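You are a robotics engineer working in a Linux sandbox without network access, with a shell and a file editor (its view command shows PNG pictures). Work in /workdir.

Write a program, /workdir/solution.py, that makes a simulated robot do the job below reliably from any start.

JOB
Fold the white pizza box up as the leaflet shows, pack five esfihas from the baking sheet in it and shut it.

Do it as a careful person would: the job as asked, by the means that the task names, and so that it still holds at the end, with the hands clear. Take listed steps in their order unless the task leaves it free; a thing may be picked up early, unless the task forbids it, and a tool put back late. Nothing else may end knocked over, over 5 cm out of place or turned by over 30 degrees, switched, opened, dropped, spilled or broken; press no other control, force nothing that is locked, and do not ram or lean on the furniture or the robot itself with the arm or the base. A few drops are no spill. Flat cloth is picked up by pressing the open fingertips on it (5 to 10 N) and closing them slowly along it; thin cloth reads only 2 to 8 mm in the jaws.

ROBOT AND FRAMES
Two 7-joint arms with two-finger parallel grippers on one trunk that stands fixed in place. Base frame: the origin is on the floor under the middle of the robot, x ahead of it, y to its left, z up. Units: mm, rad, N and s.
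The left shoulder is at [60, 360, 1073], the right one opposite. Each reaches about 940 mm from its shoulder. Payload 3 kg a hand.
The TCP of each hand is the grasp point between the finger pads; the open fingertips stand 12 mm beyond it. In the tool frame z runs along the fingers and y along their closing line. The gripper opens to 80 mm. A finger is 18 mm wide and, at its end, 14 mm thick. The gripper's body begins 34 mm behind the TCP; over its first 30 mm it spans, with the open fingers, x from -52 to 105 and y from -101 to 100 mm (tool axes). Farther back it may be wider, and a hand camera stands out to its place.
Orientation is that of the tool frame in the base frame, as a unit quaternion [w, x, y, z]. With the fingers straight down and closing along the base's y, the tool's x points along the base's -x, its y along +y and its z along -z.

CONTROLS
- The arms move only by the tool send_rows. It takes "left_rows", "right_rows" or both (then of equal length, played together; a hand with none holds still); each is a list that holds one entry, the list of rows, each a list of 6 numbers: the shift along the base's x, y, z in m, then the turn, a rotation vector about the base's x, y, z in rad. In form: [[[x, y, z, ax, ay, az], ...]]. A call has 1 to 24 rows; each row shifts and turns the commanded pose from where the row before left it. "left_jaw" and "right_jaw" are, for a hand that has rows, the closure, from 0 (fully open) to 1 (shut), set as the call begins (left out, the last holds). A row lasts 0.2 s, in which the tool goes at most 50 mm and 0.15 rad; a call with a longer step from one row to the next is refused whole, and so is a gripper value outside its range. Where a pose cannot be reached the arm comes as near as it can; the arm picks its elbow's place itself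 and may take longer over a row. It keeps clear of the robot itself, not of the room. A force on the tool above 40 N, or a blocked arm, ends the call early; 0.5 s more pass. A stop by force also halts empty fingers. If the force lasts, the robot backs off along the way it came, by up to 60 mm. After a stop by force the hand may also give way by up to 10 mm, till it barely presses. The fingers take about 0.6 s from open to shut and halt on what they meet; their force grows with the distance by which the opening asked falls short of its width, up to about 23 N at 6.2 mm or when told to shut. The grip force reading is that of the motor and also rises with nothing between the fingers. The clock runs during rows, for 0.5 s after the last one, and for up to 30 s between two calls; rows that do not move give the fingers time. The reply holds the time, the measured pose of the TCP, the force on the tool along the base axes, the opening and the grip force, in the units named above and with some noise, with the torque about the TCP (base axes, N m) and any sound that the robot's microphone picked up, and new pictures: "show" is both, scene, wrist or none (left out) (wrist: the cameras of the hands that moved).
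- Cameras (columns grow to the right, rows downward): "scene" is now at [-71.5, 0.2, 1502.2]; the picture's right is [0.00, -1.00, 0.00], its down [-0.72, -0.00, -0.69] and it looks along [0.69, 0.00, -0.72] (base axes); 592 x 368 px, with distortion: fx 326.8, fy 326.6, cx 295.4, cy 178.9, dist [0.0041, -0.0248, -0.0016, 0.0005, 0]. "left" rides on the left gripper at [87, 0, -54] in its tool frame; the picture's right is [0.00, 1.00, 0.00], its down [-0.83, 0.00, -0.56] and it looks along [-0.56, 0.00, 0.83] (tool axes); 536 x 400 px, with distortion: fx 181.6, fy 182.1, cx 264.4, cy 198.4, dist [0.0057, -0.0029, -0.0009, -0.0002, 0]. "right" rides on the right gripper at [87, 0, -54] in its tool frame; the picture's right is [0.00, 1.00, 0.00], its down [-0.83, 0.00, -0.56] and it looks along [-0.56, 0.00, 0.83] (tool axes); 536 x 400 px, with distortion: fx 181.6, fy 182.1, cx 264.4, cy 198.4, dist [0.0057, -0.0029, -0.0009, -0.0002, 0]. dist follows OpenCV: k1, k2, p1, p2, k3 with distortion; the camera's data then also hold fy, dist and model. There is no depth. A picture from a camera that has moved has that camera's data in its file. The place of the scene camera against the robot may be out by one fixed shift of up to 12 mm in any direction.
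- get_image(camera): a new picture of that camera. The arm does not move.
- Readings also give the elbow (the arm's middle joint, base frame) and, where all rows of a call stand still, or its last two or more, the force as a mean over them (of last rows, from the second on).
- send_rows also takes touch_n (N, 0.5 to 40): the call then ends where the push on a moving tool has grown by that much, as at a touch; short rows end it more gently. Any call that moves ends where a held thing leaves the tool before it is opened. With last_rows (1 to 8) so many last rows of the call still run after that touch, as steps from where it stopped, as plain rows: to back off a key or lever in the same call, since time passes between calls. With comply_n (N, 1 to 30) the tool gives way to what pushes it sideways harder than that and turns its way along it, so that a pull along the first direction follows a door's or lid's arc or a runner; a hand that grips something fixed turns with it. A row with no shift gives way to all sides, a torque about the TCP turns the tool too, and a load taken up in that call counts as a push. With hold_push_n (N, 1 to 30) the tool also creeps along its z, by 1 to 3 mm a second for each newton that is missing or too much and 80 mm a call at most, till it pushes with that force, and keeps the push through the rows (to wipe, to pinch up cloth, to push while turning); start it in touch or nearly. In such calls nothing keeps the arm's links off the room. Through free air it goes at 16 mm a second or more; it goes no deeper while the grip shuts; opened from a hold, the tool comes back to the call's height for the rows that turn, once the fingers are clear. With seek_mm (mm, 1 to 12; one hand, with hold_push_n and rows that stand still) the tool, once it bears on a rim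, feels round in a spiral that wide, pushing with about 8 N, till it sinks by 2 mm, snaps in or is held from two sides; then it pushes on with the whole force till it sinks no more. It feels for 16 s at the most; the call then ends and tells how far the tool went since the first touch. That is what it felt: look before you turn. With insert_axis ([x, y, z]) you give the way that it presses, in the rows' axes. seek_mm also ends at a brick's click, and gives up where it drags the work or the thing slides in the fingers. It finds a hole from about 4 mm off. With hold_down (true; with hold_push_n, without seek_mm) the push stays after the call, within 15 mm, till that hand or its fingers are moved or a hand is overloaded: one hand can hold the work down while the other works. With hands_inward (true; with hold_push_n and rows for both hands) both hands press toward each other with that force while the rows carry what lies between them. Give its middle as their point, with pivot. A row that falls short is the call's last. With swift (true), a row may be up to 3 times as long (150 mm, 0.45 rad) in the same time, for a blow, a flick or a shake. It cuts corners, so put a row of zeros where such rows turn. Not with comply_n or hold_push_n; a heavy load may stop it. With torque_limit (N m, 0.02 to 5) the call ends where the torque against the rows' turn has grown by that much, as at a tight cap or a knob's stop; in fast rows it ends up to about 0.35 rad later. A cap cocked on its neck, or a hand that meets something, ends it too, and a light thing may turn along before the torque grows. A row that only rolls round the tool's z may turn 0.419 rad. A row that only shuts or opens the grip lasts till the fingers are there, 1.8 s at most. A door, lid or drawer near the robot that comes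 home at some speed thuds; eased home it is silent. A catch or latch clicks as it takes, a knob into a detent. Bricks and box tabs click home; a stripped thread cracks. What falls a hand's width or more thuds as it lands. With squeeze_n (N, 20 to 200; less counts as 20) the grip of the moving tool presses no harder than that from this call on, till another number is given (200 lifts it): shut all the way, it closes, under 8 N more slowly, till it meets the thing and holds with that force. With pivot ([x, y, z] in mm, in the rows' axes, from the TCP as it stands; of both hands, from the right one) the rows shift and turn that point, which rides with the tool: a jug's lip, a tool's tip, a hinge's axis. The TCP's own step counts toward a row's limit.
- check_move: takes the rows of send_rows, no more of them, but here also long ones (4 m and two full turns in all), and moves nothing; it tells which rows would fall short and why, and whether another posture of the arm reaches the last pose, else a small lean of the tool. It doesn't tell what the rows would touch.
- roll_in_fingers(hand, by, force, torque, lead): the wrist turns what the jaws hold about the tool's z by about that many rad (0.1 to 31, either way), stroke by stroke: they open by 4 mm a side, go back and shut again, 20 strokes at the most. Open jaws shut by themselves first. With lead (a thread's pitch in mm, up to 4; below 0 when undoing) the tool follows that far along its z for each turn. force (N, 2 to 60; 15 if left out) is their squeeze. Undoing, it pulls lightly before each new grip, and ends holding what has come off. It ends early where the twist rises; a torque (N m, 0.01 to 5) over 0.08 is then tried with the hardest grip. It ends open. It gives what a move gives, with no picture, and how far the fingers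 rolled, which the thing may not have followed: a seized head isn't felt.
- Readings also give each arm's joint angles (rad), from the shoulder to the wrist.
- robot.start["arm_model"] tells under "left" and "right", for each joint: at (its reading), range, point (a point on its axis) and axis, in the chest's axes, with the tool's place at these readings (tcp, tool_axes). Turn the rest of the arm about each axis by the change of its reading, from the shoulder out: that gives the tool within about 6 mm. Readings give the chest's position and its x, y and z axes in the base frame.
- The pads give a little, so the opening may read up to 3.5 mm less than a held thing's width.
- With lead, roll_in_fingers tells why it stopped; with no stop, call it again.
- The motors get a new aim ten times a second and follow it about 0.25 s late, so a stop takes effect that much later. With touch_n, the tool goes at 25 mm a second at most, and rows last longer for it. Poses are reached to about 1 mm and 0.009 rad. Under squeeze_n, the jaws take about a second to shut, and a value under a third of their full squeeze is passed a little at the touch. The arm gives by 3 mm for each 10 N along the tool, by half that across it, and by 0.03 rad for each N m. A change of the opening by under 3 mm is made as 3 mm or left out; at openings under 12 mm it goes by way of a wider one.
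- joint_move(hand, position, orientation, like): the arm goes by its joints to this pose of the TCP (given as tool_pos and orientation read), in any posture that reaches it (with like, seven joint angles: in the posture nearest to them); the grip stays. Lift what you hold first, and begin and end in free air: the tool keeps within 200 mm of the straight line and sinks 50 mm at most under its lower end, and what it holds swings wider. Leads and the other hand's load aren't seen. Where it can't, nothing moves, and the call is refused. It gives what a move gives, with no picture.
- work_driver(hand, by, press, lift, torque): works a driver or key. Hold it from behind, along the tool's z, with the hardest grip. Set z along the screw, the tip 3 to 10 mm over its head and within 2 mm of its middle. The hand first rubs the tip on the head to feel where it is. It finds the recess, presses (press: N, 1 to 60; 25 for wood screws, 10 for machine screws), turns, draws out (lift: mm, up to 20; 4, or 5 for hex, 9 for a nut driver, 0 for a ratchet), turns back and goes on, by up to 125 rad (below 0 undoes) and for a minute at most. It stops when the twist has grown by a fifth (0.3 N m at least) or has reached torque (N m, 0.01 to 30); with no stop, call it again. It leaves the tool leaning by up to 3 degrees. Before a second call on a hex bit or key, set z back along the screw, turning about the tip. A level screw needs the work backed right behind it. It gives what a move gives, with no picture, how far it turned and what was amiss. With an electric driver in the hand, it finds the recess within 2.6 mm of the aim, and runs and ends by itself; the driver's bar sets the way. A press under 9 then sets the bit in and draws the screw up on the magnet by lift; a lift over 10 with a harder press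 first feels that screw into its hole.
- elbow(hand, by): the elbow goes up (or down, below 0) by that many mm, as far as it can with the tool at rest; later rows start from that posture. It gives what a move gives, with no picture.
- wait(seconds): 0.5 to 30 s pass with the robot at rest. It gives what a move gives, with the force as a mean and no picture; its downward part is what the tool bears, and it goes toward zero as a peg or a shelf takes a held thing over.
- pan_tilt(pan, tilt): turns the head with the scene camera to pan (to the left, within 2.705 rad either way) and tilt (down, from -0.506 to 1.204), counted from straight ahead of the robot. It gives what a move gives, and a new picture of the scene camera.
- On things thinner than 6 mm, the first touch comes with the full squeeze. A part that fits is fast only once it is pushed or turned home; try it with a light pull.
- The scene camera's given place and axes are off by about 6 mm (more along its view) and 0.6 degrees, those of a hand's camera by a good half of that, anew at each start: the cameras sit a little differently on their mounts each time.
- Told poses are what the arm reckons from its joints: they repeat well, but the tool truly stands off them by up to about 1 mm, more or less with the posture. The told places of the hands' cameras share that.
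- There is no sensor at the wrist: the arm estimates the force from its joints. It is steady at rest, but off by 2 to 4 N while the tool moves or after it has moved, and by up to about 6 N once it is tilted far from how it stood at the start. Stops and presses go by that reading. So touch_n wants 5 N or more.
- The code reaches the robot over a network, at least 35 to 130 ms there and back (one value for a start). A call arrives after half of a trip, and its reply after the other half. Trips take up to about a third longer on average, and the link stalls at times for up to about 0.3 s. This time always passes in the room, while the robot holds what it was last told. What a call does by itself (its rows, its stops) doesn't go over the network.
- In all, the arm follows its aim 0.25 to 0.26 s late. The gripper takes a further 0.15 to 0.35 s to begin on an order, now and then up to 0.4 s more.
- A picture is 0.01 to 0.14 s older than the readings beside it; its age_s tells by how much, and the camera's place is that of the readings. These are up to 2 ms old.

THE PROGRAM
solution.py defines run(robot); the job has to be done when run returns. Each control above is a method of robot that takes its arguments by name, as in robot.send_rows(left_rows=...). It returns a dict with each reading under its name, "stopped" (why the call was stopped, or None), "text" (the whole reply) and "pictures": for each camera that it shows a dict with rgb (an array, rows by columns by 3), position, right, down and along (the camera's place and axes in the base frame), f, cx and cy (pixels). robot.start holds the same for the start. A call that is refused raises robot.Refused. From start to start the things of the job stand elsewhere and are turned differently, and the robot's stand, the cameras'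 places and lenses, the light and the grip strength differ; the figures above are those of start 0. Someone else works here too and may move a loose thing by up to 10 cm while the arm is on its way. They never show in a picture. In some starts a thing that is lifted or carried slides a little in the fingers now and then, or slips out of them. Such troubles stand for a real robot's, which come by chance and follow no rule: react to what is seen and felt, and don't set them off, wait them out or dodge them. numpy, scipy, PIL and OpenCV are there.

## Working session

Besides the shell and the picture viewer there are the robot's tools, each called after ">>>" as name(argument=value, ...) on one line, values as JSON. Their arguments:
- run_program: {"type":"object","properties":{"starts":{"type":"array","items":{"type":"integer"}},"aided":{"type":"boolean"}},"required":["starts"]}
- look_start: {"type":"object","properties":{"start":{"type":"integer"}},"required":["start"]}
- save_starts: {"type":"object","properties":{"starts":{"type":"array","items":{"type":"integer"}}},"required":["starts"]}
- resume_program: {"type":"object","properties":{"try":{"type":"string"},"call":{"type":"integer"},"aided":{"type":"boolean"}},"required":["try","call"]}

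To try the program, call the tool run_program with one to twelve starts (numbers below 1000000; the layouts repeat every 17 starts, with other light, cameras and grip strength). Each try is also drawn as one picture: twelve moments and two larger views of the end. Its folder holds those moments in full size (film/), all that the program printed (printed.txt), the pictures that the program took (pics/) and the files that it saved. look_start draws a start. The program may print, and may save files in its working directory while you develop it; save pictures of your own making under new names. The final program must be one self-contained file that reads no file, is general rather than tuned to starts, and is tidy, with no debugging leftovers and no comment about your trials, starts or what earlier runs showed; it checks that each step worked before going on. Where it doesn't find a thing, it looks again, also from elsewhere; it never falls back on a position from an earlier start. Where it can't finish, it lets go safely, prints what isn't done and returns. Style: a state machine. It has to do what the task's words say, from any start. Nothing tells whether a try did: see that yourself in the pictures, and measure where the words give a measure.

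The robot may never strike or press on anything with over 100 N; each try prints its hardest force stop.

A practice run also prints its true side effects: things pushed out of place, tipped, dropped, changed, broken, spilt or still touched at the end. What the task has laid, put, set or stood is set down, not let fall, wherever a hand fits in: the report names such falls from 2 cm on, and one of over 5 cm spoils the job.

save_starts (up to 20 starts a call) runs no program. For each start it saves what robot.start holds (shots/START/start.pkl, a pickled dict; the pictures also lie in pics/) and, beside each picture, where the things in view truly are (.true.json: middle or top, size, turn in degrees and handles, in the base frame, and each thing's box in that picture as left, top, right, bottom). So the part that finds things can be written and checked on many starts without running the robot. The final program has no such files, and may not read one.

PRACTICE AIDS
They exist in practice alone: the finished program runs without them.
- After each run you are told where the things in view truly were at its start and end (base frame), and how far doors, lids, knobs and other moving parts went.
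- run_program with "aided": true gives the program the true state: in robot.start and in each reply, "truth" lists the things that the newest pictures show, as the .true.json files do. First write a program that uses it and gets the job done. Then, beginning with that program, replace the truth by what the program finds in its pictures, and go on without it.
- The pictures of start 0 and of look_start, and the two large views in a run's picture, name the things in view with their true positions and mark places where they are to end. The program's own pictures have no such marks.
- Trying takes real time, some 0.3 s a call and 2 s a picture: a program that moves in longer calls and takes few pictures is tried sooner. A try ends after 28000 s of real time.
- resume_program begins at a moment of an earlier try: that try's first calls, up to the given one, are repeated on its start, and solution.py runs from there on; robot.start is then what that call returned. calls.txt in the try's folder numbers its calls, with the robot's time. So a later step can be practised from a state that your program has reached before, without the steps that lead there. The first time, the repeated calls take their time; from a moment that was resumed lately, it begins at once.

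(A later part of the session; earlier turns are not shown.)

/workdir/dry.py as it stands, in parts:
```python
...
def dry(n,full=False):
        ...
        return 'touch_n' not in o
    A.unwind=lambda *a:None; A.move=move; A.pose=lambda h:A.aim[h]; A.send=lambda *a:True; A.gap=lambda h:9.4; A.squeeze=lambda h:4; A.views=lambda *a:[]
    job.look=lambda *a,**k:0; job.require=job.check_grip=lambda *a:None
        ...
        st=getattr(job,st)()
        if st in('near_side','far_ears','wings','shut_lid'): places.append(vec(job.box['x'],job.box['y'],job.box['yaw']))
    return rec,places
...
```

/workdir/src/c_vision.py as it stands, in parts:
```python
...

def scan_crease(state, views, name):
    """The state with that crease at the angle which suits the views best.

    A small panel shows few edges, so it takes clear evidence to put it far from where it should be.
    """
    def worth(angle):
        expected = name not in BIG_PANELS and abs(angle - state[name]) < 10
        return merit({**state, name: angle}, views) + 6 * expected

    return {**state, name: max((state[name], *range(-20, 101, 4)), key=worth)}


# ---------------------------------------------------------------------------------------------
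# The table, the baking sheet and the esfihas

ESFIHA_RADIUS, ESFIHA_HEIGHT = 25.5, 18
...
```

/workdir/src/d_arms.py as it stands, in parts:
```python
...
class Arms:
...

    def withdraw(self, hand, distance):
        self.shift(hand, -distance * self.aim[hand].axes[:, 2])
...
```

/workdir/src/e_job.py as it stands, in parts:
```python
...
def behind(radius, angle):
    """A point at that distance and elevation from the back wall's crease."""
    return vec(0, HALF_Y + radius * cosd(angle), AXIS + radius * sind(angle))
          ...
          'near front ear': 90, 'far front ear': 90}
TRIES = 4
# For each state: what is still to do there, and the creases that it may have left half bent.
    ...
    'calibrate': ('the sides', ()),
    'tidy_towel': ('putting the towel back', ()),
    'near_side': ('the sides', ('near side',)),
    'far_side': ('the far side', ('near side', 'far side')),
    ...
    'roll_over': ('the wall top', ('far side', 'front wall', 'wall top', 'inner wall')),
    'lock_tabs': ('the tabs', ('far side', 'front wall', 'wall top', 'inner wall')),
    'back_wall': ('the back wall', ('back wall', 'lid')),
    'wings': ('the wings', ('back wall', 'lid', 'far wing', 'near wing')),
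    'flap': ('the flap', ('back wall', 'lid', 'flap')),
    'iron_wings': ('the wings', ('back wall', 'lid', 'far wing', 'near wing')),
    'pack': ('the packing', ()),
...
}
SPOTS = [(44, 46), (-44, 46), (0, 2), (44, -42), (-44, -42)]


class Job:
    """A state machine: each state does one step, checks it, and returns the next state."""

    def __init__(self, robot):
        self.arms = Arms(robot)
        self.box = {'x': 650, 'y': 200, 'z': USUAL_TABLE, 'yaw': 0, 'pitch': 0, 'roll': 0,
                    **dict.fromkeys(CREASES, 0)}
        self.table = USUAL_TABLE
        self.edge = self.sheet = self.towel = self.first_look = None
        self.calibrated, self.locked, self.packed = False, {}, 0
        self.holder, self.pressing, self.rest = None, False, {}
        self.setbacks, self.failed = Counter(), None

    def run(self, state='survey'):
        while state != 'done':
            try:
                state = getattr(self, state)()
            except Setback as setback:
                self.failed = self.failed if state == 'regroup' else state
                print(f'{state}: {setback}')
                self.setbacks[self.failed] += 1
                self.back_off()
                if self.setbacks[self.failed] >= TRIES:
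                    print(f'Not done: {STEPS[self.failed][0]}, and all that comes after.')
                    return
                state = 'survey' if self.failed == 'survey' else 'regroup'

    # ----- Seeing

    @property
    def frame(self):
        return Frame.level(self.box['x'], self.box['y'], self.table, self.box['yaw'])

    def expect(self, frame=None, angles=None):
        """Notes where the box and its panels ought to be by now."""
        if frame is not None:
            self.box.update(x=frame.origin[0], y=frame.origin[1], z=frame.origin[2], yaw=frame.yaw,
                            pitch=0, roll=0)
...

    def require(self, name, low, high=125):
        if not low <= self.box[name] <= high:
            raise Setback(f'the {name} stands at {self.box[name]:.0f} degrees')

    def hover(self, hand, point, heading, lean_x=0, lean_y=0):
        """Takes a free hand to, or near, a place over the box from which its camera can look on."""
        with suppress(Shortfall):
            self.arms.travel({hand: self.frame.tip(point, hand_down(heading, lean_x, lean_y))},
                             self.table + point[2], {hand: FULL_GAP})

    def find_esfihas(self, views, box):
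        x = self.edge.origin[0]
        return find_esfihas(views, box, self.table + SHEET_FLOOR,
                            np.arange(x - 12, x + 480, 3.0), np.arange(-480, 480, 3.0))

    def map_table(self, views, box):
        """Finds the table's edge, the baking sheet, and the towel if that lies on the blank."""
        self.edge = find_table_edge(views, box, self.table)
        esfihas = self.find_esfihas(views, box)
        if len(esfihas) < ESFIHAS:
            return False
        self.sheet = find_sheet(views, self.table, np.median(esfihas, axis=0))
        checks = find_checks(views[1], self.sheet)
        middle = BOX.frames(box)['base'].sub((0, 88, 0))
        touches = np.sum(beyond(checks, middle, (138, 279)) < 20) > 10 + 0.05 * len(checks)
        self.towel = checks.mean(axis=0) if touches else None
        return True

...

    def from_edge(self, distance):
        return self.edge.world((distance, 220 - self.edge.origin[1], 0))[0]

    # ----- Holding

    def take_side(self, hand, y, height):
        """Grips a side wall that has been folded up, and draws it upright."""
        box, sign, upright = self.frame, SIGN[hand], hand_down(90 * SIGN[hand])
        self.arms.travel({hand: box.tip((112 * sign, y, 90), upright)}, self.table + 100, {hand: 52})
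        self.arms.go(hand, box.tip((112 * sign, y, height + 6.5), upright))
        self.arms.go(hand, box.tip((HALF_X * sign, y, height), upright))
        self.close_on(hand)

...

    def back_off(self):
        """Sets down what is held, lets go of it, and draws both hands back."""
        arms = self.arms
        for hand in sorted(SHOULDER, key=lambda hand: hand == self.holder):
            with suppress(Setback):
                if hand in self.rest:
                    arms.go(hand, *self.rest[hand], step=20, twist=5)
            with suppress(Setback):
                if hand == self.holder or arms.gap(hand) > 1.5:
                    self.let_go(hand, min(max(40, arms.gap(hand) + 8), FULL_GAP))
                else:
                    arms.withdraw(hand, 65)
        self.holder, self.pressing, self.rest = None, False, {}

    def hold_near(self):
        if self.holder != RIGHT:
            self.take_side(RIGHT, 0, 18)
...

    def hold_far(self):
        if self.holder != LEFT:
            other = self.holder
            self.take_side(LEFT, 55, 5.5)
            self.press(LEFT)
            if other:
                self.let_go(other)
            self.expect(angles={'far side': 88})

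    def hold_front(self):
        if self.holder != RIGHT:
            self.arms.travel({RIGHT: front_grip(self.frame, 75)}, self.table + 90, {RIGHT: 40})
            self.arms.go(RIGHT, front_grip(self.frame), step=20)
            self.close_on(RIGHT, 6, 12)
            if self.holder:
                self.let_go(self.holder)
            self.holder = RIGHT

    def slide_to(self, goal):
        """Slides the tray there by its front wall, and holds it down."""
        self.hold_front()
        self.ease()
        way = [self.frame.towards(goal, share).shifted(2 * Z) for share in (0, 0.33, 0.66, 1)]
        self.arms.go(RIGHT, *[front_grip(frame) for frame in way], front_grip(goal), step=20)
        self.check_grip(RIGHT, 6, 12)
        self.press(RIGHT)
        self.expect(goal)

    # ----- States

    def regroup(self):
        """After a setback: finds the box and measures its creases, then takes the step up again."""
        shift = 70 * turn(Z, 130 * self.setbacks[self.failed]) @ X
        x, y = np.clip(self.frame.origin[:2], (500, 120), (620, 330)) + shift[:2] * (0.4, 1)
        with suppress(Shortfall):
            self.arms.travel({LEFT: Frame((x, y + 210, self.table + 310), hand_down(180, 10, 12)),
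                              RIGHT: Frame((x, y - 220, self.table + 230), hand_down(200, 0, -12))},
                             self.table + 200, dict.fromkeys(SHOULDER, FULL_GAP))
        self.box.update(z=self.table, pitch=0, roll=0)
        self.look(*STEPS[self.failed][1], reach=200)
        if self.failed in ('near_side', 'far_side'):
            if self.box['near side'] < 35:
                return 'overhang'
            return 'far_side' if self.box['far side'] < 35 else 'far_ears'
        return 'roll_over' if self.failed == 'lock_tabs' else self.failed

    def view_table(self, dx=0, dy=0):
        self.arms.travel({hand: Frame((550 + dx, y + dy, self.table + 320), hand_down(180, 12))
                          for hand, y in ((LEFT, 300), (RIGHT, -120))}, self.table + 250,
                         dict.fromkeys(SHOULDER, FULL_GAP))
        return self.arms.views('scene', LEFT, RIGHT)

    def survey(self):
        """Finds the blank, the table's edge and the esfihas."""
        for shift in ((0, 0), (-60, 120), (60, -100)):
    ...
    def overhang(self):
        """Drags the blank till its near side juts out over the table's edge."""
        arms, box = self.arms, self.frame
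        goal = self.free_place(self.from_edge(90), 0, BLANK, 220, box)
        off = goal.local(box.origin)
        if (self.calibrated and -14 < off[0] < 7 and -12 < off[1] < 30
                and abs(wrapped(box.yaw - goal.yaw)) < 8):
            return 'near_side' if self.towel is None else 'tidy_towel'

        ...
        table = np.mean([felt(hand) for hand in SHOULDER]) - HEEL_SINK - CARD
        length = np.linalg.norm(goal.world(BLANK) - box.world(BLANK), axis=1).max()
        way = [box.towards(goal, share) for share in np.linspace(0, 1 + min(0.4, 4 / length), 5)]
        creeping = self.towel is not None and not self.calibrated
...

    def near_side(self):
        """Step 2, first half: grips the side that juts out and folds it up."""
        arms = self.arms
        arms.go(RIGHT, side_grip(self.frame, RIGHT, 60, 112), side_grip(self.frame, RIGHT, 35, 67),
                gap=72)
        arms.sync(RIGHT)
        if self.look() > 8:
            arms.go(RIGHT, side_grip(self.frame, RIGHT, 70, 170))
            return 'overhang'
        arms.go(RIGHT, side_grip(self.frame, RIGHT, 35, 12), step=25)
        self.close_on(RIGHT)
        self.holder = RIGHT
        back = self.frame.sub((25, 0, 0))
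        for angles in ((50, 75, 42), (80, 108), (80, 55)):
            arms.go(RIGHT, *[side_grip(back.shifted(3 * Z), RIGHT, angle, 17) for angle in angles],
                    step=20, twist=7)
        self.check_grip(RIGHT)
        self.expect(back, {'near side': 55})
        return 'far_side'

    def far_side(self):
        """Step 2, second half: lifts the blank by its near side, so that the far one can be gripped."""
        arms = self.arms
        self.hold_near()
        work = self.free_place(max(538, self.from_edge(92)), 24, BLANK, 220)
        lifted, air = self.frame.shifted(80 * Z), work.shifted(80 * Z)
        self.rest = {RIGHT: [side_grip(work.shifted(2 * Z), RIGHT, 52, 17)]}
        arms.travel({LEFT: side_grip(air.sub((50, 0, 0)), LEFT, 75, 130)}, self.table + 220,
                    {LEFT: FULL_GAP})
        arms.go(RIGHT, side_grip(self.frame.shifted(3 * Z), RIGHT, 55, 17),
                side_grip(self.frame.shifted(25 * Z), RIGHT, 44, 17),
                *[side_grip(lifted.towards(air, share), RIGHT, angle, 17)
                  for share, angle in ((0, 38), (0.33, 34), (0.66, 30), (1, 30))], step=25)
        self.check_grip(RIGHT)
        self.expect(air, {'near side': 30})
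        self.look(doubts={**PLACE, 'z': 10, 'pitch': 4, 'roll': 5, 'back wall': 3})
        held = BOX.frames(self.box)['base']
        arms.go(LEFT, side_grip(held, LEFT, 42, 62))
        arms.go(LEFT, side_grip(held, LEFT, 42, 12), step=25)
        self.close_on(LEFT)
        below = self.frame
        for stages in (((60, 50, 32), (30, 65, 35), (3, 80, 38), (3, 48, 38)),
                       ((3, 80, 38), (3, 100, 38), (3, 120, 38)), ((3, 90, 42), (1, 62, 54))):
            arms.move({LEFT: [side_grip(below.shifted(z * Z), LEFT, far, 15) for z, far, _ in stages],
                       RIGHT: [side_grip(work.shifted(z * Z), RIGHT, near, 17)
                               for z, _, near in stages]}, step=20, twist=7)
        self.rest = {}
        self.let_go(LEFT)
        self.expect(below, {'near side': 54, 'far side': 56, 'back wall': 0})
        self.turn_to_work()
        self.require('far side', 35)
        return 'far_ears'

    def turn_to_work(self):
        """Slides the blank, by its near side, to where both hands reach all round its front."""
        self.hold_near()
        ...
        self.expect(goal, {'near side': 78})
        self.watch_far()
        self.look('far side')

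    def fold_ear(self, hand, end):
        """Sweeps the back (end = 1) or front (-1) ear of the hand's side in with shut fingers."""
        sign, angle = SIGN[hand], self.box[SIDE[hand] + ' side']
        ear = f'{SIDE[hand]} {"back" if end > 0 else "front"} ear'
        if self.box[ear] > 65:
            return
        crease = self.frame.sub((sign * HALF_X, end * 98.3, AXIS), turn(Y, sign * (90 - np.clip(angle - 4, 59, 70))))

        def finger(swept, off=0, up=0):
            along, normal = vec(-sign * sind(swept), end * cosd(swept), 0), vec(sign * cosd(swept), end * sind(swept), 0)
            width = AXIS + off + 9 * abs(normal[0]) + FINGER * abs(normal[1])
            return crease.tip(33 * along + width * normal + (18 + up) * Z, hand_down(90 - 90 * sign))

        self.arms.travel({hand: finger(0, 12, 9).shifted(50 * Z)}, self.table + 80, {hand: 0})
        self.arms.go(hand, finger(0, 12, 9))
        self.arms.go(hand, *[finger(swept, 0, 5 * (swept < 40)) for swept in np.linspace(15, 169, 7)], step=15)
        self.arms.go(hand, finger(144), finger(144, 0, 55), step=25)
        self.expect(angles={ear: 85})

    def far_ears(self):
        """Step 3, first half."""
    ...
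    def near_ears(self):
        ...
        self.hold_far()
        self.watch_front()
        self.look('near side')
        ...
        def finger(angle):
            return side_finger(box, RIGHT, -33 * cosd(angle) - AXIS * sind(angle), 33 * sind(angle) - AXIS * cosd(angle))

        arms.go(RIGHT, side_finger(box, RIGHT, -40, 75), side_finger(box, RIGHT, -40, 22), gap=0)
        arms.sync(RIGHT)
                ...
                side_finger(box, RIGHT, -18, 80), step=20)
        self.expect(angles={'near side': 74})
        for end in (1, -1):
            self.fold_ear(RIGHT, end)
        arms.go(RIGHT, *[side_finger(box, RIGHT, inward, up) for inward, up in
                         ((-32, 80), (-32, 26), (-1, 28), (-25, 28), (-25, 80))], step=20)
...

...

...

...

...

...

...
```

```bash
cd /workdir; cat > tmp/p.py <<'P'
from ed import *
method('c_vision.py','scan_crease','''
def scan_crease(state, views, name):
    """The state with that crease at the angle which suits the views best.

    A small panel shows few edges, so it takes clear evidence to put it far from where it should be.
    """
    small = name not in BIG_PANELS

    def worth(angle):
        expected = small and abs(angle - state[name]) < 10
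        return merit({**state, name: angle}, views) + 6 * expected

    angles = range(-20, 101, 4) if small else range(0, 97, 2)
    return {**state, name: max((state[name], *angles), key=worth)}
''')
s=open('/workdir/src/e_job.py').read()
a=s.index("TRIES = 4"); b=s.index("    # ----- Seeing")
s=s[:a]+'''SPOTS = [(44, 46), (-44, 46), (0, 2), (44, -42), (-44, -42)]

# For each state: what is still to do there, and the creases that it may have left half bent.
LID = ('back wall', 'lid')
STEPS = {
    'survey': ('finding the things', ()),
    'overhang': ('the sides', ()),
    'calibrate': ('the sides', ()),
    'near_side': ('the sides', ('near side',)),
    'tidy_towel': ('putting the towel back', ('near side',)),
    'far_side': ('the far side', ('near side', 'far side')),
    'far_ears': ('the ears', ('far side', 'near side', 'far front ear', 'far back ear')),
    'near_ears': ('the near ears', ('far side', 'near side', 'near front ear', 'near back ear')),
    'front_wall': ('the front wall', ('far side', 'near side', 'front wall')),
    'roll_over': ('the wall top', ('far side', 'near side', 'front wall')),
    'lock_tabs': ('the tabs', ('far side', 'near side', 'front wall')),
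    'back_wall': ('the back wall', LID),
    'far_wing': ('the wings', (*LID, 'far wing')),
    'near_wing': ('the near wing', (*LID, 'near wing')),
    'flap': ('the flap', (*LID, 'flap')),
    'iron_far_wing': ('the wings', LID),
    'iron_near_wing': ('the near wing', LID),
    'raise_lid': ('the back wall', LID),
    'pack': ('the packing', ()),
    'shut_lid': ('the shutting', LID),
}
MOST_VISITS = {'overhang': 14, 'calibrate': 8, 'pack': 20, 'regroup': 24}


class Job:
    """A state machine: each state does one step, checks it, and returns the next state."""

    def __init__(self, robot):
        self.arms = Arms(robot)
        self.box = {'x': 650, 'y': 200, 'z': USUAL_TABLE, 'yaw': 0, 'pitch': 0, 'roll': 0,
                    **dict.fromkeys(CREASES, 0)}
        self.table = USUAL_TABLE
        self.edge = self.sheet = self.towel = self.first_look = self.views = None
        self.calibrated, self.locked, self.packed = False, {}, 0
        self.holder, self.pressing, self.rest = None, False, {}
        self.visits, self.step = Counter(), None

    def run(self, state='survey'):
        while state != 'done':
            self.visits[state] += 1
            if state != 'regroup':
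                self.step = state
            if self.visits[state] > MOST_VISITS.get(state, 5):
                self.back_off()
                print(f'Not done: {STEPS[self.step][0]}, and all that comes after.')
                return
            try:
                state = getattr(self, state)()
            except Setback as setback:
                print(f'{state}: {setback}')
                self.back_off()
                state = 'survey' if state == 'survey' else 'regroup'

'''+s[b:]
open('/workdir/src/e_job.py','w').write(s)
method('e_job.py','require','''
    def require(self, name, low, high=125):
        if not low <= self.box[name] <= high:
            raise Setback(f'the {name} stands at {self.box[name]:.0f} degrees')
''')
method('e_job.py','hover','''
    def hover(self, hand, point, heading, lean_x=0, lean_y=0):
        """Takes a free hand to, or near, a place over the box from which its camera can look on."""
        goal = self.frame.tip(point, hand_down(heading, lean_x, lean_y))
        if goal.apart(self.arms.pose(hand), 100 * np.eye(3)) > 10:
            with suppress(Shortfall):
                self.arms.travel({hand: goal}, self.table + point[2], {hand: FULL_GAP})

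    def watch_far(self):
        self.hover(LEFT, (90, -30, 160), 0, lean_x=10)

    def watch_front(self):
        self.hover(RIGHT, (-65, -50, 150), 180, lean_x=-10)

    def watch_lid(self):
        self.hover(LEFT, (20, 190, 260), 180, lean_x=15)

    def view_table(self, dx=0, dy=0):
        self.arms.travel({hand: Frame((550 + dx, y + dy, self.table + 320), hand_down(180, 12))
                          for hand, y in ((LEFT, 300), (RIGHT, -120))}, self.table + 250,
                         dict.fromkeys(SHOULDER, FULL_GAP))
        return self.arms.views('scene', LEFT, RIGHT)
''')
s=open('/workdir/src/e_job.py').read()
import re
def drop_second(name):
    global s
    ms=list(re.finditer(r'^    def %s\(.*?(?=^    (?:def |@|# -----))'%name,s,re.S|re.M)); assert len(ms)==2,name
    s=s[:ms[1].start()]+s[ms[1].end():]
for n in('watch_far','watch_front','watch_lid','view_table'): drop_second(n)
open('/workdir/src/e_job.py','w').write(s)
method('e_job.py','from_edge','''
    def from_edge(self, distance):
        return self.edge.world((distance, 220 - self.edge.origin[1], 0))[0]

    def work_place(self):
        """Where both hands reach all round the front of the blank."""
        return self.free_place(max(538, self.from_edge(110)), 45, BLANK, 220, self.frame)

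    def home_place(self, yaw=0, further=0):
        """Where the left hand reaches all round the lid."""
        return self.free_place(max(560, self.from_edge(125)) + further, yaw, TRAY, 200)
''')
s=open('/workdir/src/e_job.py').read(); drop_second('home_place'); open('/workdir/src/e_job.py','w').write(s)
method('e_job.py','let_go','''
    def let_go(self, hand, gap=40, away=None):
        """Opens the hand and takes it away, straight back unless another way is given."""
        if hand == self.holder:
            self.holder, pressing, self.pressing = None, self.pressing, False
            if pressing:
                self.arms.shift(hand, 8 * Z)
        self.arms.open(hand, gap)
        self.arms.withdraw(hand, 65, away)
''')
method('d_arms.py','withdraw','''
    def withdraw(self, hand, distance, way=None):
        self.shift(hand, distance * unit(-self.aim[hand].axes[:, 2] if way is None else way))
        self.sync(hand)
''')
method('e_job.py','back_off','''
    def back_off(self):
        """Sets down what is held, lets go of it, and draws back the hands that are down low."""
        arms = self.arms
        rest = {hand: poses for hand, poses in self.rest.items() if arms.holds(hand)}
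        if rest:
            with suppress(Setback):
                arms.move(rest, step=20, twist=5)
        for hand in sorted(SHOULDER, key=lambda hand: hand == self.holder):
            with suppress(Setback):
                if hand == self.holder or 1.5 < arms.gap(hand) < 55:
                    self.let_go(hand, max(40, arms.gap(hand) + 8))
                elif arms.fingertips(hand)[2] < self.table + 140:
                    arms.withdraw(hand, 65)
        self.holder, self.pressing, self.rest = None, False, {}
''')
method('e_job.py','hold_far','''
    def hold_far(self):
        if self.holder != LEFT:
            other = self.holder
            self.take_side(LEFT, 55, 5.5)
            self.press(LEFT)
            self.expect(angles={'far side': 88})
            if other:
                self.let_go(other, away=self.frame.axes @ vec(-45, -10, 50))
                self.expect(angles={'near side': 53})
''')
method('e_job.py','hold_front','''
    def hold_front(self):
        if self.holder != RIGHT:
            self.arms.travel({RIGHT: front_grip(self.frame, 75)}, self.table + 90, {RIGHT: 34})
            self.arms.go(RIGHT, front_grip(self.frame), step=20)
            self.close_on(RIGHT, 6, 12)
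            if self.holder:
                self.let_go(self.holder)
            self.holder = RIGHT
''')
method('e_job.py','slide_to','''
    def slide_to(self, goal):
        """Slides the tray there by its front wall."""
        self.hold_front()
        self.watch_lid()
        self.ease()
        way = [self.frame.towards(goal, share).shifted(2 * Z) for share in (0, 0.33, 0.66, 1)]
        self.arms.go(RIGHT, *[front_grip(frame) for frame in way], front_grip(goal), step=20)
        self.check_grip(RIGHT, 6, 12)
        self.expect(goal)

    def hold_at(self, goal):
        """Holds the tray down at that place, and sees how its lid stands there."""
        if self.holder != RIGHT or self.frame.apart(goal, WALLS) > 15:
            self.slide_to(goal)
            self.press(RIGHT)
            self.watch_lid()
            self.look(*LID)

    def turn_to_work(self):
        """Slides the blank to the work place by its near side."""
        self.hold_near()
        start, goal = self.frame, self.work_place()
        self.arms.go(RIGHT, *[side_grip(start.towards(goal, share).shifted(z * Z), RIGHT, 78, 17)
                              for share, z in ((0, 2), (0.5, 2), (1, 2), (1, 0.5))],
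                     step=15, twist=5)
        self.expect(goal, {'near side': 78})
        self.watch_far()
        self.look('far side')
''')
s=open('/workdir/src/e_job.py').read(); drop_second('turn_to_work'); open('/workdir/src/e_job.py','w').write(s)
method('e_job.py','hold_at_home','')
method('e_job.py','regroup','''
    def regroup(self):
        """After a setback: finds the box and measures its creases, then takes the step up again."""
        shift = 70 * turn(Z, 130 * self.visits['regroup']) @ X
        x, y = np.clip(self.frame.origin[:2], (500, 120), (620, 330)) + shift[:2] * (0.4, 1)
        with suppress(Shortfall):
            self.arms.travel({LEFT: Frame((x, y + 210, self.table + 290), hand_down(180, 10, 12)),
                              RIGHT: Frame((x, y - 220, self.table + 230), hand_down(200, 0, -12))},
                             self.table + 200, dict.fromkeys(SHOULDER, FULL_GAP))
        self.box.update(z=self.table, pitch=0, roll=0)
        self.look(*STEPS[self.step][1], reach=200)
        if self.step in ('near_side', 'far_side'):
            if self.box['near side'] < 35:
                return 'overhang'
            return 'tidy_towel' if self.box['far side'] < 35 else 'far_ears'
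        if self.step == 'lock_tabs' and self.arms.clicks >= 2 and self.box['front wall'] > 78:
            self.locked = LOCKED
            self.expect(angles=LOCKED)
            return 'back_wall'
        if self.step in ('near_ears', 'front_wall', 'roll_over', 'lock_tabs'):
            if self.frame.apart(self.work_place(), WALLS) > 25:
                self.turn_to_work()
        return 'roll_over' if self.step == 'lock_tabs' else self.step
''')
edit('e_job.py',"return 'near_side' if self.towel is None else 'tidy_towel'","return 'near_side'",
"length = np.linalg.norm(goal.world(BLANK) - box.world(BLANK), axis=1).max()\n        way = [box.towards(goal, share) for share in np.linspace(0, 1 + min(0.4, 4 / length), 5)]",
"overshoot = min(0.4, 4 / goal.apart(box, BLANK))\n        way = [box.towards(goal, share) for share in np.linspace(0, 1 + overshoot, 5)]")
method('e_job.py','tidy_towel','')
method('e_job.py','near_side','''
    def near_side(self):
        """Step 2, first half: grips the side that juts out and folds it up."""
        arms = self.arms
        arms.go(RIGHT, side_grip(self.frame, RIGHT, 60, 112), side_grip(self.frame, RIGHT, 35, 67),
                gap=72)
        arms.sync(RIGHT)
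        if self.look() > 8:
            arms.go(RIGHT, side_grip(self.frame, RIGHT, 70, 170))
            return 'overhang'
        arms.go(RIGHT, side_grip(self.frame, RIGHT, 35, 12), step=25)
        self.close_on(RIGHT)
        self.holder = RIGHT
        back = self.frame.sub((25, 0, 0))
        for angles in ((50, 75, 42), (80, 108), (80, 55)):
            arms.go(RIGHT, *[side_grip(back.shifted(3 * Z), RIGHT, angle, 17) for angle in angles],
                    step=20, twist=7)
        self.check_grip(RIGHT)
        self.expect(back, {'near side': 55})
        return 'tidy_towel'

    def tidy_towel(self):
        """If the towel has come along with the blank, draws it off and back to its place."""
        arms = self.arms
        if self.towel is None:
            return 'far_side'
        self.hold_near()
        for _ in range(3):
            arms.travel({LEFT: Frame((600, 330, self.table + 290), hand_down(180, 8))},
                        self.table + 200, {LEFT: FULL_GAP})
            checks = find_checks(*arms.views(LEFT), self.sheet)
            if len(checks) < 20 or np.linalg.norm(self.towel - checks.mean(axis=0)) < 25:
                break
            start, end = (Frame((x, y, self.table + 24), hand_down(0, -30))
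                          for x, y, _ in (checks.mean(axis=0), self.towel))
            away = unit((start.origin - arms.pose(RIGHT).origin) * (1, 1, 0))
            pull = away * np.clip((end.origin - start.origin) @ away, 0, 120)
            arms.travel({LEFT: start.shifted(80 * Z)}, self.table + 150, {LEFT: 70})
            arms.go(LEFT, start, step=15)
            arms.shut(LEFT)
            arms.go(LEFT, start.shifted(15 * Z), start.shifted(15 * Z + pull), step=10)
            arms.go(LEFT, end.shifted(15 * Z), end.shifted(5 * Z), step=12)
            arms.open(LEFT, 70)
            arms.shift(LEFT, vec(-20, 0, 100), step=25)
        self.towel = None
        self.look()
        return 'far_side'
''')
edit('e_job.py','''        self.close_on(LEFT)
        below = self.frame
        for stages in (((60, 50, 32), (30, 65, 35), (3, 80, 38), (3, 48, 38)),
                       ((3, 80, 38), (3, 100, 38), (3, 120, 38)), ((3, 90, 42), (1, 62, 54))):
            arms.move({LEFT: [side_grip(below.shifted(z * Z), LEFT, far, 15) for z, far, _ in stages],
                       RIGHT: [side_grip(work.shifted(z * Z), RIGHT, near, 17)
                               for z, _, near in stages]}, step=20, twist=7)
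        self.rest = {}
''','''        self.close_on(LEFT)
        below = self.frame

        def both(*stages):
            return {LEFT: [side_grip(below.shifted(z * Z), LEFT, far, 15) for z, far, _ in stages],
                    RIGHT: [side_grip(work.shifted(z * Z), RIGHT, near, 17) for z, _, near in stages]}

        self.rest = both((1, 62, 54))
        if arms.gap(LEFT) > 4.5:
            arms.move(both((70, 60, 32), (70, 80, 34), (70, 45, 32)), step=20, twist=7)
        arms.move(both((60, 50, 32), (30, 65, 35), (3, 80, 36)), step=20, twist=7)
        with suppress(Shortfall):
            arms.move(both((3, 100, 34), (3, 118, 34)), step=20, twist=7)
        arms.move(both((3, 90, 42), (1, 62, 54)), step=20, twist=7)
        self.rest = {}
''')
method('e_job.py','fold_ear','''
    def fold_ear(self, hand, end):
        """Sweeps the back (end = 1) or front (-1) ear of the hand's side in with shut fingers."""
        arms, sign = self.arms, SIGN[hand]
        slope = np.clip(self.box[SIDE[hand] + ' side'] - 4, 59, 70)
        crease = self.frame.sub((sign * HALF_X, end * 98.3, AXIS), turn(Y, sign * (90 - slope)))

        def finger(swept, off=0, up=0):
            along = vec(-sign * sind(swept), end * cosd(swept), 0)
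            normal = vec(sign * cosd(swept), end * sind(swept), 0)
            width = AXIS + off + 9 * abs(normal[0]) + FINGER * abs(normal[1])
            return crease.tip(33 * along + width * normal + (18 + up) * Z, hand_down(90 - 90 * sign))

        arms.travel({hand: finger(0, 12, 9).shifted(50 * Z)}, self.table + 80, {hand: 0})
        arms.go(hand, finger(0, 12, 9))
        arms.go(hand, *[finger(swept, 0, 5 * (swept < 40)) for swept in np.linspace(15, 169, 7)],
                step=15)
        arms.go(hand, finger(144), finger(144, 0, 55), step=25)
        self.expect(angles={f'{SIDE[hand]} {"back" if end > 0 else "front"} ear': 86})
''')
edit('e_job.py','''            return side_finger(box, RIGHT, -33 * cosd(angle) - AXIS * sind(angle), 33 * sind(angle) - AXIS * cosd(angle))
''','''            return side_finger(box, RIGHT, -33 * cosd(angle) - AXIS * sind(angle),
                               33 * sind(angle) - AXIS * cosd(angle))
''',
'''        self.expect(angles={'near side': 74})
        for end in (1, -1):
            self.fold_ear(RIGHT, end)
        arms.go(RIGHT, *[side_finger(box, RIGHT, inward, up) for inward, up in''','''        self.expect(angles={'near side': 75})
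        self.watch_front()
        self.look('near side')
        self.require('near side', 62)
        for end in (1, -1):
            self.fold_ear(RIGHT, end)
        arms.go(RIGHT, *[side_finger(self.frame, RIGHT, inward, up) for inward, up in''',
'''            return box.tip((side_x + gap * cosd(tilt) * cosd(20), y, z), hand_down(70) @ turn(X, -tilt), (9, gap / 2, 12))
''','''            return box.tip((side_x + gap * cosd(tilt) * cosd(20), y, z),
                           hand_down(70) @ turn(X, -tilt), (9, gap / 2, 12))
''',
'''        arms.go(RIGHT, *[sweeping(y, z, tilt, -113) for y, z, tilt in
                         ((-200, 40, 20), (-172, 42, 20), (-155, 54, 25), (-135, 61, 32), (-107, 63, 35))], step=15)
        arms.go(RIGHT, sweeping(-103, 62, 35, -96), step=8)
        for y, z, tilt in ((-91, 62, 35), (-83, 59.5, 33), (-75, 55, 29), (-68, 48.5, 22), (-64, 40.5, 15)):
            arms.go(RIGHT, sweeping(y, z, tilt, -96), step=6)
''','''        arms.go(RIGHT, *[sweeping(*stage, -113) for stage in
                         ((-200, 40, 20), (-172, 42, 20), (-155, 54, 25), (-135, 61, 32),
                          (-107, 63, 35))], step=15)
        arms.go(RIGHT, sweeping(-103, 62, 35, -96), step=8)
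        self.expect(angles={'front wall': 52, 'wall top': 55, 'inner wall': 25})
        for stage in ((-91, 62, 35), (-83, 59.5, 33), (-75, 55, 29), (-68, 48.5, 22), (-64, 40.5, 15)):
            arms.go(RIGHT, sweeping(*stage, -96), step=6)
''')
method('e_job.py','lock_tabs','''
    def lock_tabs(self):
        """Step 6: pinches the inner wall to the front wall and rocks it till both tabs click."""
        arms, box = self.arms, self.frame
        arms.clicks = 0

        def astride(gap, z, tilt):
            return box.tip((-56, -103.5 + gap / 2, z), hand_down(180) @ turn(X, -tilt))

        def pinch(*stages, **options):
            """The springy wall comes and goes between the fingers, which is no slip."""
            for _ in range(3):
                with suppress(Slip):
                    return arms.go(RIGHT, *[astride(*stage) for stage in stages], **options)

        def height():
            return arms.fingertips(RIGHT)[2] - self.table

        for gap, z, tilt in ((39, 34, 0), (36, 22, -2), (33, 11, -4), (29, 8, -6), (29, 12, -6)):
            pinch((gap, z, tilt), gap=gap, step=4)
        pinch((23, 13, -6), gap=0, step=1)
        for _ in range(8):
            pinch((max(9.4, arms.gap(RIGHT) - 5), height() + 1.5, 6), step=2, twist=3.5)
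            gap, z = arms.gap(RIGHT), height()
            pinch((gap + 2, z, -10), step=2, twist=4.5)
            if gap < 11.5:
                pinch((13, z - 5, -12), (9.4, z - 8, 0), (9.4, z - 1, 0), step=2, twist=4.5)
            if gap < 11.5 and arms.clicks >= 2:
                break
        self.let_go(RIGHT)
        self.expect(angles=LOCKED)
        self.watch_front()
        self.look('front wall')
        self.require('front wall', 78, 100)
        self.locked = LOCKED
        self.expect(angles=LOCKED)
        return 'back_wall'
''')
method('e_job.py','raise_back_wall','''
    def raise_back_wall(self, length):
        """Tips the tray to get a finger under the lid's end, and pushes the back wall past upright."""
        self.hold_at(self.home_place())
        if self.box['back wall'] >= 18:
            return
        arms, box = self.arms, self.frame
        back, up = vec(0, cosd(42), sind(42)), vec(0, -sind(42), cosd(42))

        def lid_end(tilt, angle):
            return box.local(pitched(box, tilt).world(behind(length, angle)))

        def push(*stages, step):
            arms.go(LEFT, *[backhand(box, behind(*stage)) for stage in stages], step=step)

        arms.travel({LEFT: backhand(box, lid_end(25, -4) + 40 * back - 25 * up)}, self.table + 200,
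                    {LEFT: FULL_GAP})
        self.ease()
        self.rest = {RIGHT: [front_grip(box)]}
        arms.go(RIGHT, front_grip(pitched(box, 25)), twist=4.5)
        arms.go(LEFT, backhand(box, lid_end(25, -4) - 25 * back - 25 * up), step=25)
        stages = ((19, 6), (13, 16), (6, 27), (0, 37))
        arms.move({RIGHT: [front_grip(pitched(box, tilt)) for tilt, _ in stages],
                   LEFT: [backhand(box, lid_end(*stage) - 25 * back) for stage in stages]},
                  step=20, twist=4.5)
        self.rest = {}
        self.press(RIGHT)
        reach = length - 26
        push((reach, 50), (reach, 65), (reach, 80), (reach, 93), (170, 93), (115, 94), step=30)
        push((112, 102), (110, 109), step=10)
        push((115, 98), (reach, 95), (reach, 80), (reach, 65), (reach, 48), (300, 42), step=35)
        self.expect(angles={'back wall': 31, 'lid': 9})
        self.watch_lid()
        self.look(*LID)
        self.require('back wall', 18, 60)
''')
method('e_job.py','back_wall','''
    def back_wall(self):
        """Step 7."""
        self.raise_back_wall(263)
        return 'far_wing'
''')
method('e_job.py','wings','''
    def twist_wing(self, side, sign):
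        """Step 8: grips a wing from the side and twists it in."""
        arms, lid = self.arms, BOX.frames(self.box)['lid']

        def twist(*angles):
            arms.go(LEFT, *[wing_grip(lid, sign, angle) for angle in angles])

        arms.travel({LEFT: wing_grip(lid, sign, 80, 130)}, self.table + 250, {LEFT: 76})
        arms.go(LEFT, wing_grip(lid, sign, 35, 60))
        arms.go(LEFT, wing_grip(lid, sign, 35), step=25)
        self.close_on(LEFT)
        if arms.gap(LEFT) > 4.5:
            twist(55, 75, 42)
        twist(60, 85, 105, 119, 95, 66)
        self.check_grip(LEFT, 1.5, 12)
        arms.open(LEFT, 40)
        arms.go(LEFT, wing_grip(lid, sign, 66, 70), wing_grip(lid, sign, 85, 130))
        self.expect(angles={side + ' wing': 58})
        self.watch_lid()
        self.look(*LID, side + ' wing')
        self.require(side + ' wing', 30)

    def far_wing(self):
        self.hold_at(self.home_place(30))
        self.twist_wing('far', 1)
        return 'near_wing'

    def near_wing(self):
        self.hold_at(self.home_place(-33, 15))
        self.twist_wing('near', -1)
        return 'flap'
''')
method('e_job.py','flap','''
    def flap(self):
        """Step 8: twists the flap in. It has to stay springy, for that keeps the lid shut."""
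        self.hold_at(self.home_place())
        arms, box = self.arms, self.frame
        rise = self.box['back wall'] + 0.82 * self.box['lid']
        arms.travel({LEFT: flap_grip(box, rise, rise, 70)}, self.table + 260, {LEFT: FULL_GAP})
        arms.go(LEFT, flap_grip(box, rise, rise), step=25)
        self.close_on(LEFT)
        arms.go(LEFT, *[flap_grip(box, *stage) for stage in
                        ((rise, rise + 30), (45, 110), (40, 135), (35, 155), (48, 112))], step=30)
        self.check_grip(LEFT, 1.5, 12)
        self.let_go(LEFT)
        self.expect(angles={'flap': 57})
        self.watch_lid()
        self.look(*LID, 'flap')
        self.require('flap', 30)
        return 'iron_far_wing'
''')
method('e_job.py','iron_wings','''
    def iron_wing(self, side, sign):
        """Step 8: presses the lid on the table with one finger and lays a wing flat with the other.

        The wing then stands upright by itself, and slides in behind the side as the lid shuts.
        """
        self.hold_at(self.home_place())
        arms, box, rise = self.arms, self.frame, self.box['back wall'] + self.box['lid']

        def finger(gap, lean, z, share=0, x=-62):
            crease = box.sub(behind(WALL + 100, rise * share) + vec(sign * LID_HALF, 0, AXIS),
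                             turn(X, 0.4 * rise * share) @ turn(Z, 90 - 90 * sign))
            return crease.tip((x, 0, z), hand_down(180 + 90 * sign, -lean),
                              (0, sign * (gap / 2 + FINGER), 12))

        arms.travel({LEFT: finger(80, 10, 70, 1, -50)}, self.table + 130 + 3 * rise,
                    {LEFT: FULL_GAP})
        arms.go(LEFT, *[finger(80, 10, z, share, -50) for z, share in
                        ((8, 1), (8, 0.7), (8, 0.35), (3, 0))], step=25)
        arms.go(LEFT, finger(70, 10, 3), gap=70, step=8)
        unloaded = arms.force(LEFT)[2]
        arms.go(LEFT, finger(70, 10, -5), step=4)
        z = -5 - np.clip((19 + unloaded - arms.force(LEFT)[2]) / 2.7, -3, 5)
        self.expect(angles={'back wall': 0, 'lid': 0})
        for gap, lean in ((58, 13), (46, 18), (34, 24), (24, 24), (16, 20)):
            with suppress(Slip):
                arms.go(LEFT, finger(gap, lean, z), gap=gap, step=20)
        with suppress(Slip):
            arms.go(LEFT, finger(16, 6, z + 2), twist=6)
        with suppress(Slip):
            arms.go(LEFT, finger(16, 6, 10), finger(16, 6, 80), step=20)
        self.expect(angles={side + ' wing': 92})
        self.hover(LEFT, (20, 220, 190), 180)
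        self.look('back wall', side + ' wing')
        self.require(side + ' wing', 76)

    def iron_far_wing(self):
        self.iron_wing('far', 1)
        return 'iron_near_wing'

    def iron_near_wing(self):
        self.iron_wing('near', -1)
        return 'raise_lid'

    def raise_lid(self):
        self.raise_back_wall(233)
        return 'pack'
''')
edit('e_job.py','''        if self.holder:
            self.slide_to(self.free_place(self.from_edge(108), 0, WALLS, 150))
            self.let_go(RIGHT)
            self.hover(LEFT, (30, 250, 300), 120, lean_y=10)
        inside = self.look_in_box()
''','''        place = self.free_place(self.from_edge(108), 0, WALLS, 150)
        if self.holder or self.frame.apart(place, WALLS) > 40:
            self.slide_to(place)
            self.let_go(RIGHT, 34)
        self.hover(LEFT, (30, 250, 260), 120, lean_y=10)
        inside = self.look_in_box()
''',
'''        self.rest = {}
        if arms.squeeze(RIGHT) < 1.5:
            raise Setback('the esfiha slipped from the fingers')
''','''        self.rest = {}
        if not arms.holds(RIGHT):
            raise Slip('the esfiha slipped from the fingers')
''',
'''        arms, box = self.arms, self.frame
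        if self.holder:
            self.let_go(self.holder)
        arms.travel({RIGHT: shoehorn(box, -130, 40, 20)}, self.table + 85, {RIGHT: 72})''','''        arms, box = self.arms, self.frame
        arms.travel({RIGHT: shoehorn(box, -130, 40, 20)}, self.table + 85, {RIGHT: 72})''',
'''        self.expect(angles={'back wall': 90, 'lid': 91, 'flap': 89})
        self.hover(RIGHT, (-40, -170, 120), 250, lean_y=-15)
        self.look('lid')
        return 'done\'''','''        self.expect(angles={'back wall': 90, 'lid': 91, 'flap': 89})
        self.hover(RIGHT, (-40, -170, 120), 250, lean_y=-15)
        self.look('lid', 'far wing', 'near wing',
                  or_else={'back wall': 44, 'lid': 45, 'flap': 57})
        self.require('lid', 86)
        self.require('far wing', 40)
        self.require('near wing', 40)
        return 'done\'''')
edit('z_dev.py',"""' J5=%.1f,%.1f'%tuple(r[h+'_joint angles'][4:6]) if abs(r[h+'_joint angles'][4])>1.7 else ''""","""' J%s'%vec(*r[h+'_joint angles']) if abs(r[h+'_joint angles'][4])>1.7 or abs(r[h+'_joint angles'][2])>1.0 else ''""",
"if sum(job.setbacks.values())>=MAXSET:","spy.sets+=1\n                if spy.sets>MAXSET:","s.job=None\n","s.job=None; s.sets=0\n",
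"STATES='regroup survey overhang calibrate tidy_towel near_side far_side far_ears near_ears front_wall roll_over lock_tabs back_wall wings flap iron_wings pack shut_lid'.split()","STATES=['regroup',*STEPS]")
P
python3 - <<'P'
exec(open('/workdir/tmp/p.py').read())
P
sed -i "s/st in('near_side','far_ears','wings','shut_lid')/st in('near_side','far_ears','far_wing','shut_lid')/; s/A.unwind=lambda \*a:None;/A.unwind=lambda *a:None; A.wound_up=lambda h:False; A.holds=lambda h:True;/" dry.py; time python3 dry.py | tail -22
```

```text
0 [548. 220.   0.] [568. 220.  45.] [583. 200.   0.] [566. 150.   0.]
1 [498. 220.   0.] [538. 240.  45.] [560. 200.   0.] [516. 150.   0.]
2 [548. 220.   0.] [568. 220.  45.] [583. 200.   0.] [566. 150.   0.]
3 [498. 275.   0.] [538. 295.  45.] [560. 245.   0.] [516. 195.   0.]
4 [498. 220.   0.] [538. 220.  45.] [560. 200.   0.] [516. 150.   0.]
5 [548. 255.   0.] [568. 250.  45.] [583. 200.   0.] [566. 160.   0.]
6 [548. 220.   0.] [568. 220.  45.] [583. 200.   0.] [566. 150.   0.]
7 [548. 220.   0.] [568. 220.  45.] [583. 200.   0.] [566. 150.   0.]
8 [548. 220.   0.] [568. 230.  45.] [583. 200.   0.] [566. 150.   0.]
9 [498. 220.   0.] [538. 220.  45.] [560. 200.   0.] [516. 150.   0.]
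10 [548. 220.   0.] [568. 220.  45.] [583. 200.   0.] [566. 150.   0.]
11 [548. 220.   0.] [568. 220.  45.] [583. 200.   0.] [566. 150.   0.]
12 [548. 220.   0.] [568. 220.  45.] [583. 200.   0.] [566. 150.   0.]
13 [498. 220.   0.] [538. 220.  45.] [560. 200.   0.] [516. 150.   0.]
14 [548. 220.   0.] [568. 220.  45.] [583. 200.   0.] [566. 150.   0.]
15 [498. 220.   0.] [538. 220.  45.] [560. 200.   0.] [516. 150.   0.]
16 [498. 220.   0.] [538. 220.  45.] [560. 200.   0.] [516. 150.   0.]
near_side:481 r 5:11
pack:973>carry_esfiha:919 r 5:7
real	0m7.594s
user	0m7.018s
sys	0m0.309s
```

```bash
cd /workdir; cat > tmp/q.py <<'P'
import sys; sys.path.insert(0,'/workdir')
import t8
from t8 import *
L=t8.look
def look2(f):
    d=L(f); d['tag']=('lid','far wing','near wing'); d['extra']['or_else']={'back wall':44,'lid':45,'flap':57}; d['prior'].update({'far wing':92,'near wing':92}); d['T0']=dict(d['T']); 
    for n in('far wing','near wing'): d['T'][n]={**d['T'][n],'was':d['T'][n]['now'],'now':92}
    print({n:d['T'][n].get('was',d['T'][n]['now']) for n in d['tag']}); return d
t8.look=look2; ims=[]
for r in('102','109','110','115'):
    f=sorted(glob.glob(f'runs/075_start{r}/look_*.pkl'))[-1]; o=one(f); print(f,o['ok'],o['err'],o['agr'],{n:round(o['b'][n]) for n in o['tag']+('back wall',)})
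    ims+=[overlay(v,o['b'],1) for v in L(f)['V'][:2]]
cv2.imwrite('tmp/m.png',tile(ims,4))
P
python3 tmp/q.py
```

```text
{'lid': 91.6, 'far wing': 91.6, 'near wing': 91.6}
runs/075_start102/look_372.pkl True [-0.2  5.3  0.1] 0.6629628055345075 {'lid': 88, 'far wing': 92, 'near wing': 76, 'back wall': 94}
{'lid': 89.4, 'far wing': 91.1, 'near wing': 29.4}
runs/075_start109/look_384.pkl True [-0.8  5.  -0.3] 0.6818254598067554 {'lid': 87, 'far wing': 92, 'near wing': -12, 'back wall': 93}
{'lid': 91.6, 'far wing': 91.3, 'near wing': 92.6}
runs/075_start110/look_395.pkl True [-0.6 -2.8  0.6] 0.6202764513589873 {'lid': 99, 'far wing': 92, 'near wing': 80, 'back wall': 83}
{'lid': 89.0, 'far wing': 91.0, 'near wing': 55.7}
runs/075_start115/look_308.pkl True [-0.8  5.4  0.3] 0.6801300249415406 {'lid': 87, 'far wing': 92, 'near wing': -16, 'back wall': 93}
```

View /workdir/tmp/m.png

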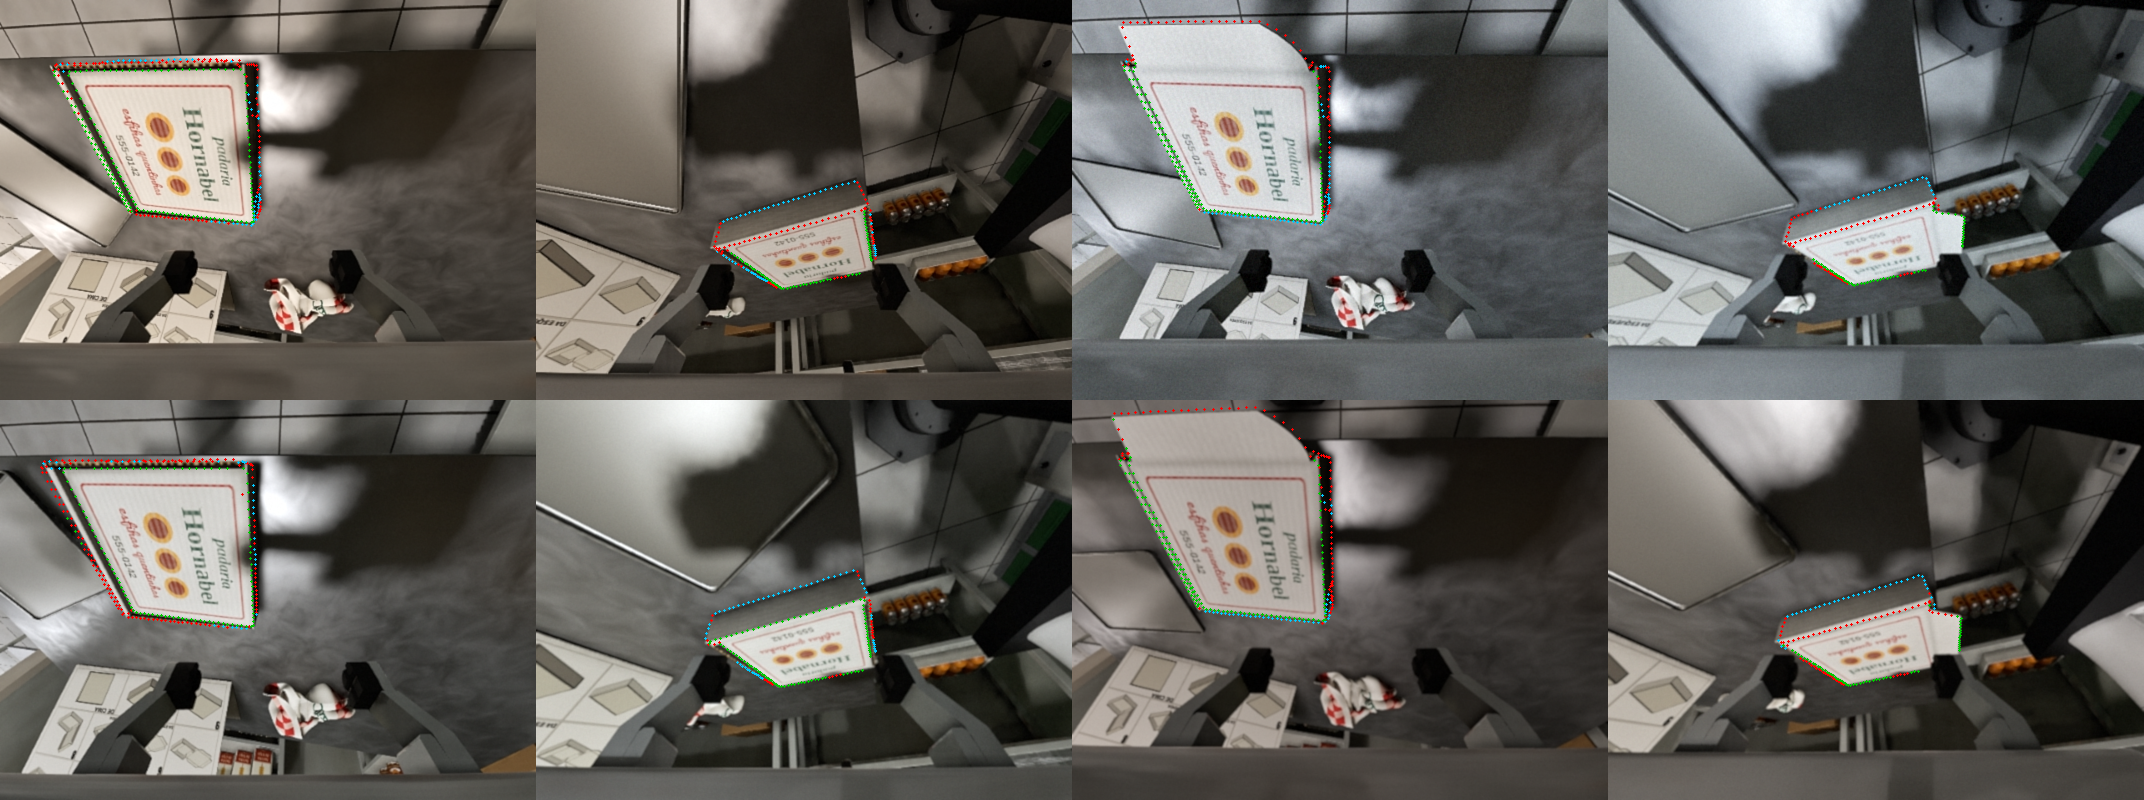

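```bash
cd /workdir; cat > tmp/p.py <<'P'
from ed import *
edit('e_job.py',"""        self.require('lid', 86)
""","""        if self.box['back wall'] + self.box['lid'] < 178.5:
            raise Setback('the lid stands ajar')
""")
P
python3 - <<'P'
exec(open('/workdir/tmp/p.py').read())
P
cat > tmp/x4.py <<'P'
run0=run; STOP='far_side'
def run(robot):
    b=[t for t in robot.start['truth'] if t['name']=='white pizza box'][0]['centre']
    if np.hypot(b[0]-642,b[1]-258)<8:
        mv=Arms.move
        Arms.move=lambda s,w,g=None,step=45,**o:mv(s,w,g,step=7 if step==0.5 else step,**o)
        return run0(robot)
    spy=Spy(robot); job=spy.job=Job(spy); arms=job.arms
    es=[t for t in robot.start['truth'] if t['name']=='esfiha']; C=np.array([t['centre'] for t in es],float); mid=C.mean(0)
    job.sheet=Frame.level(*[t for t in robot.start['truth'] if t['name']=='baking sheet'][0]['centre'][:2],740,[t for t in robot.start['truth'] if t['name']=='baking sheet'][0]['yaw']); job.box.update(x=600,y=500)
    plans={'direct':(49,),'via54':(54,49),'via52.5':(56,52.5,49),'sq':(49.01,)}; out={k:[] for k in plans}; rng=np.random.default_rng(1)
    for c in C[:4]:
        m=vec(c[0],c[1],744); h=job.grip_heading(m,[p for p in C if np.linalg.norm(p-c)>5])
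        arms.travel({RIGHT:job.over(m,h,60)},830,{RIGHT:61}); arms.go(RIGHT,job.over(m,h,0),step=20)
        for rep in range(3):
            for k,plan in plans.items():
                arms.go(RIGHT,job.over(m+vec(*rng.uniform(-1.3,1.3,2),0),h,0))
                for g in plan: arms.stay(RIGHT,5 if g<50 else 2,gap=g,**({'squeeze_n':20} if k=='sq' else {'squeeze_n':200} if k=='direct' else {}))
                out[k].append('%.0f'%arms.squeeze(RIGHT)+'!'*bool(arms.readings['stopped']))
                arms.stay(RIGHT,3,gap=61)
        arms.withdraw(RIGHT,60)
    for k,v in out.items(): print(k,*v)
P
./xp.sh tmp/x4.py
```

```text
1953 solution.py
```

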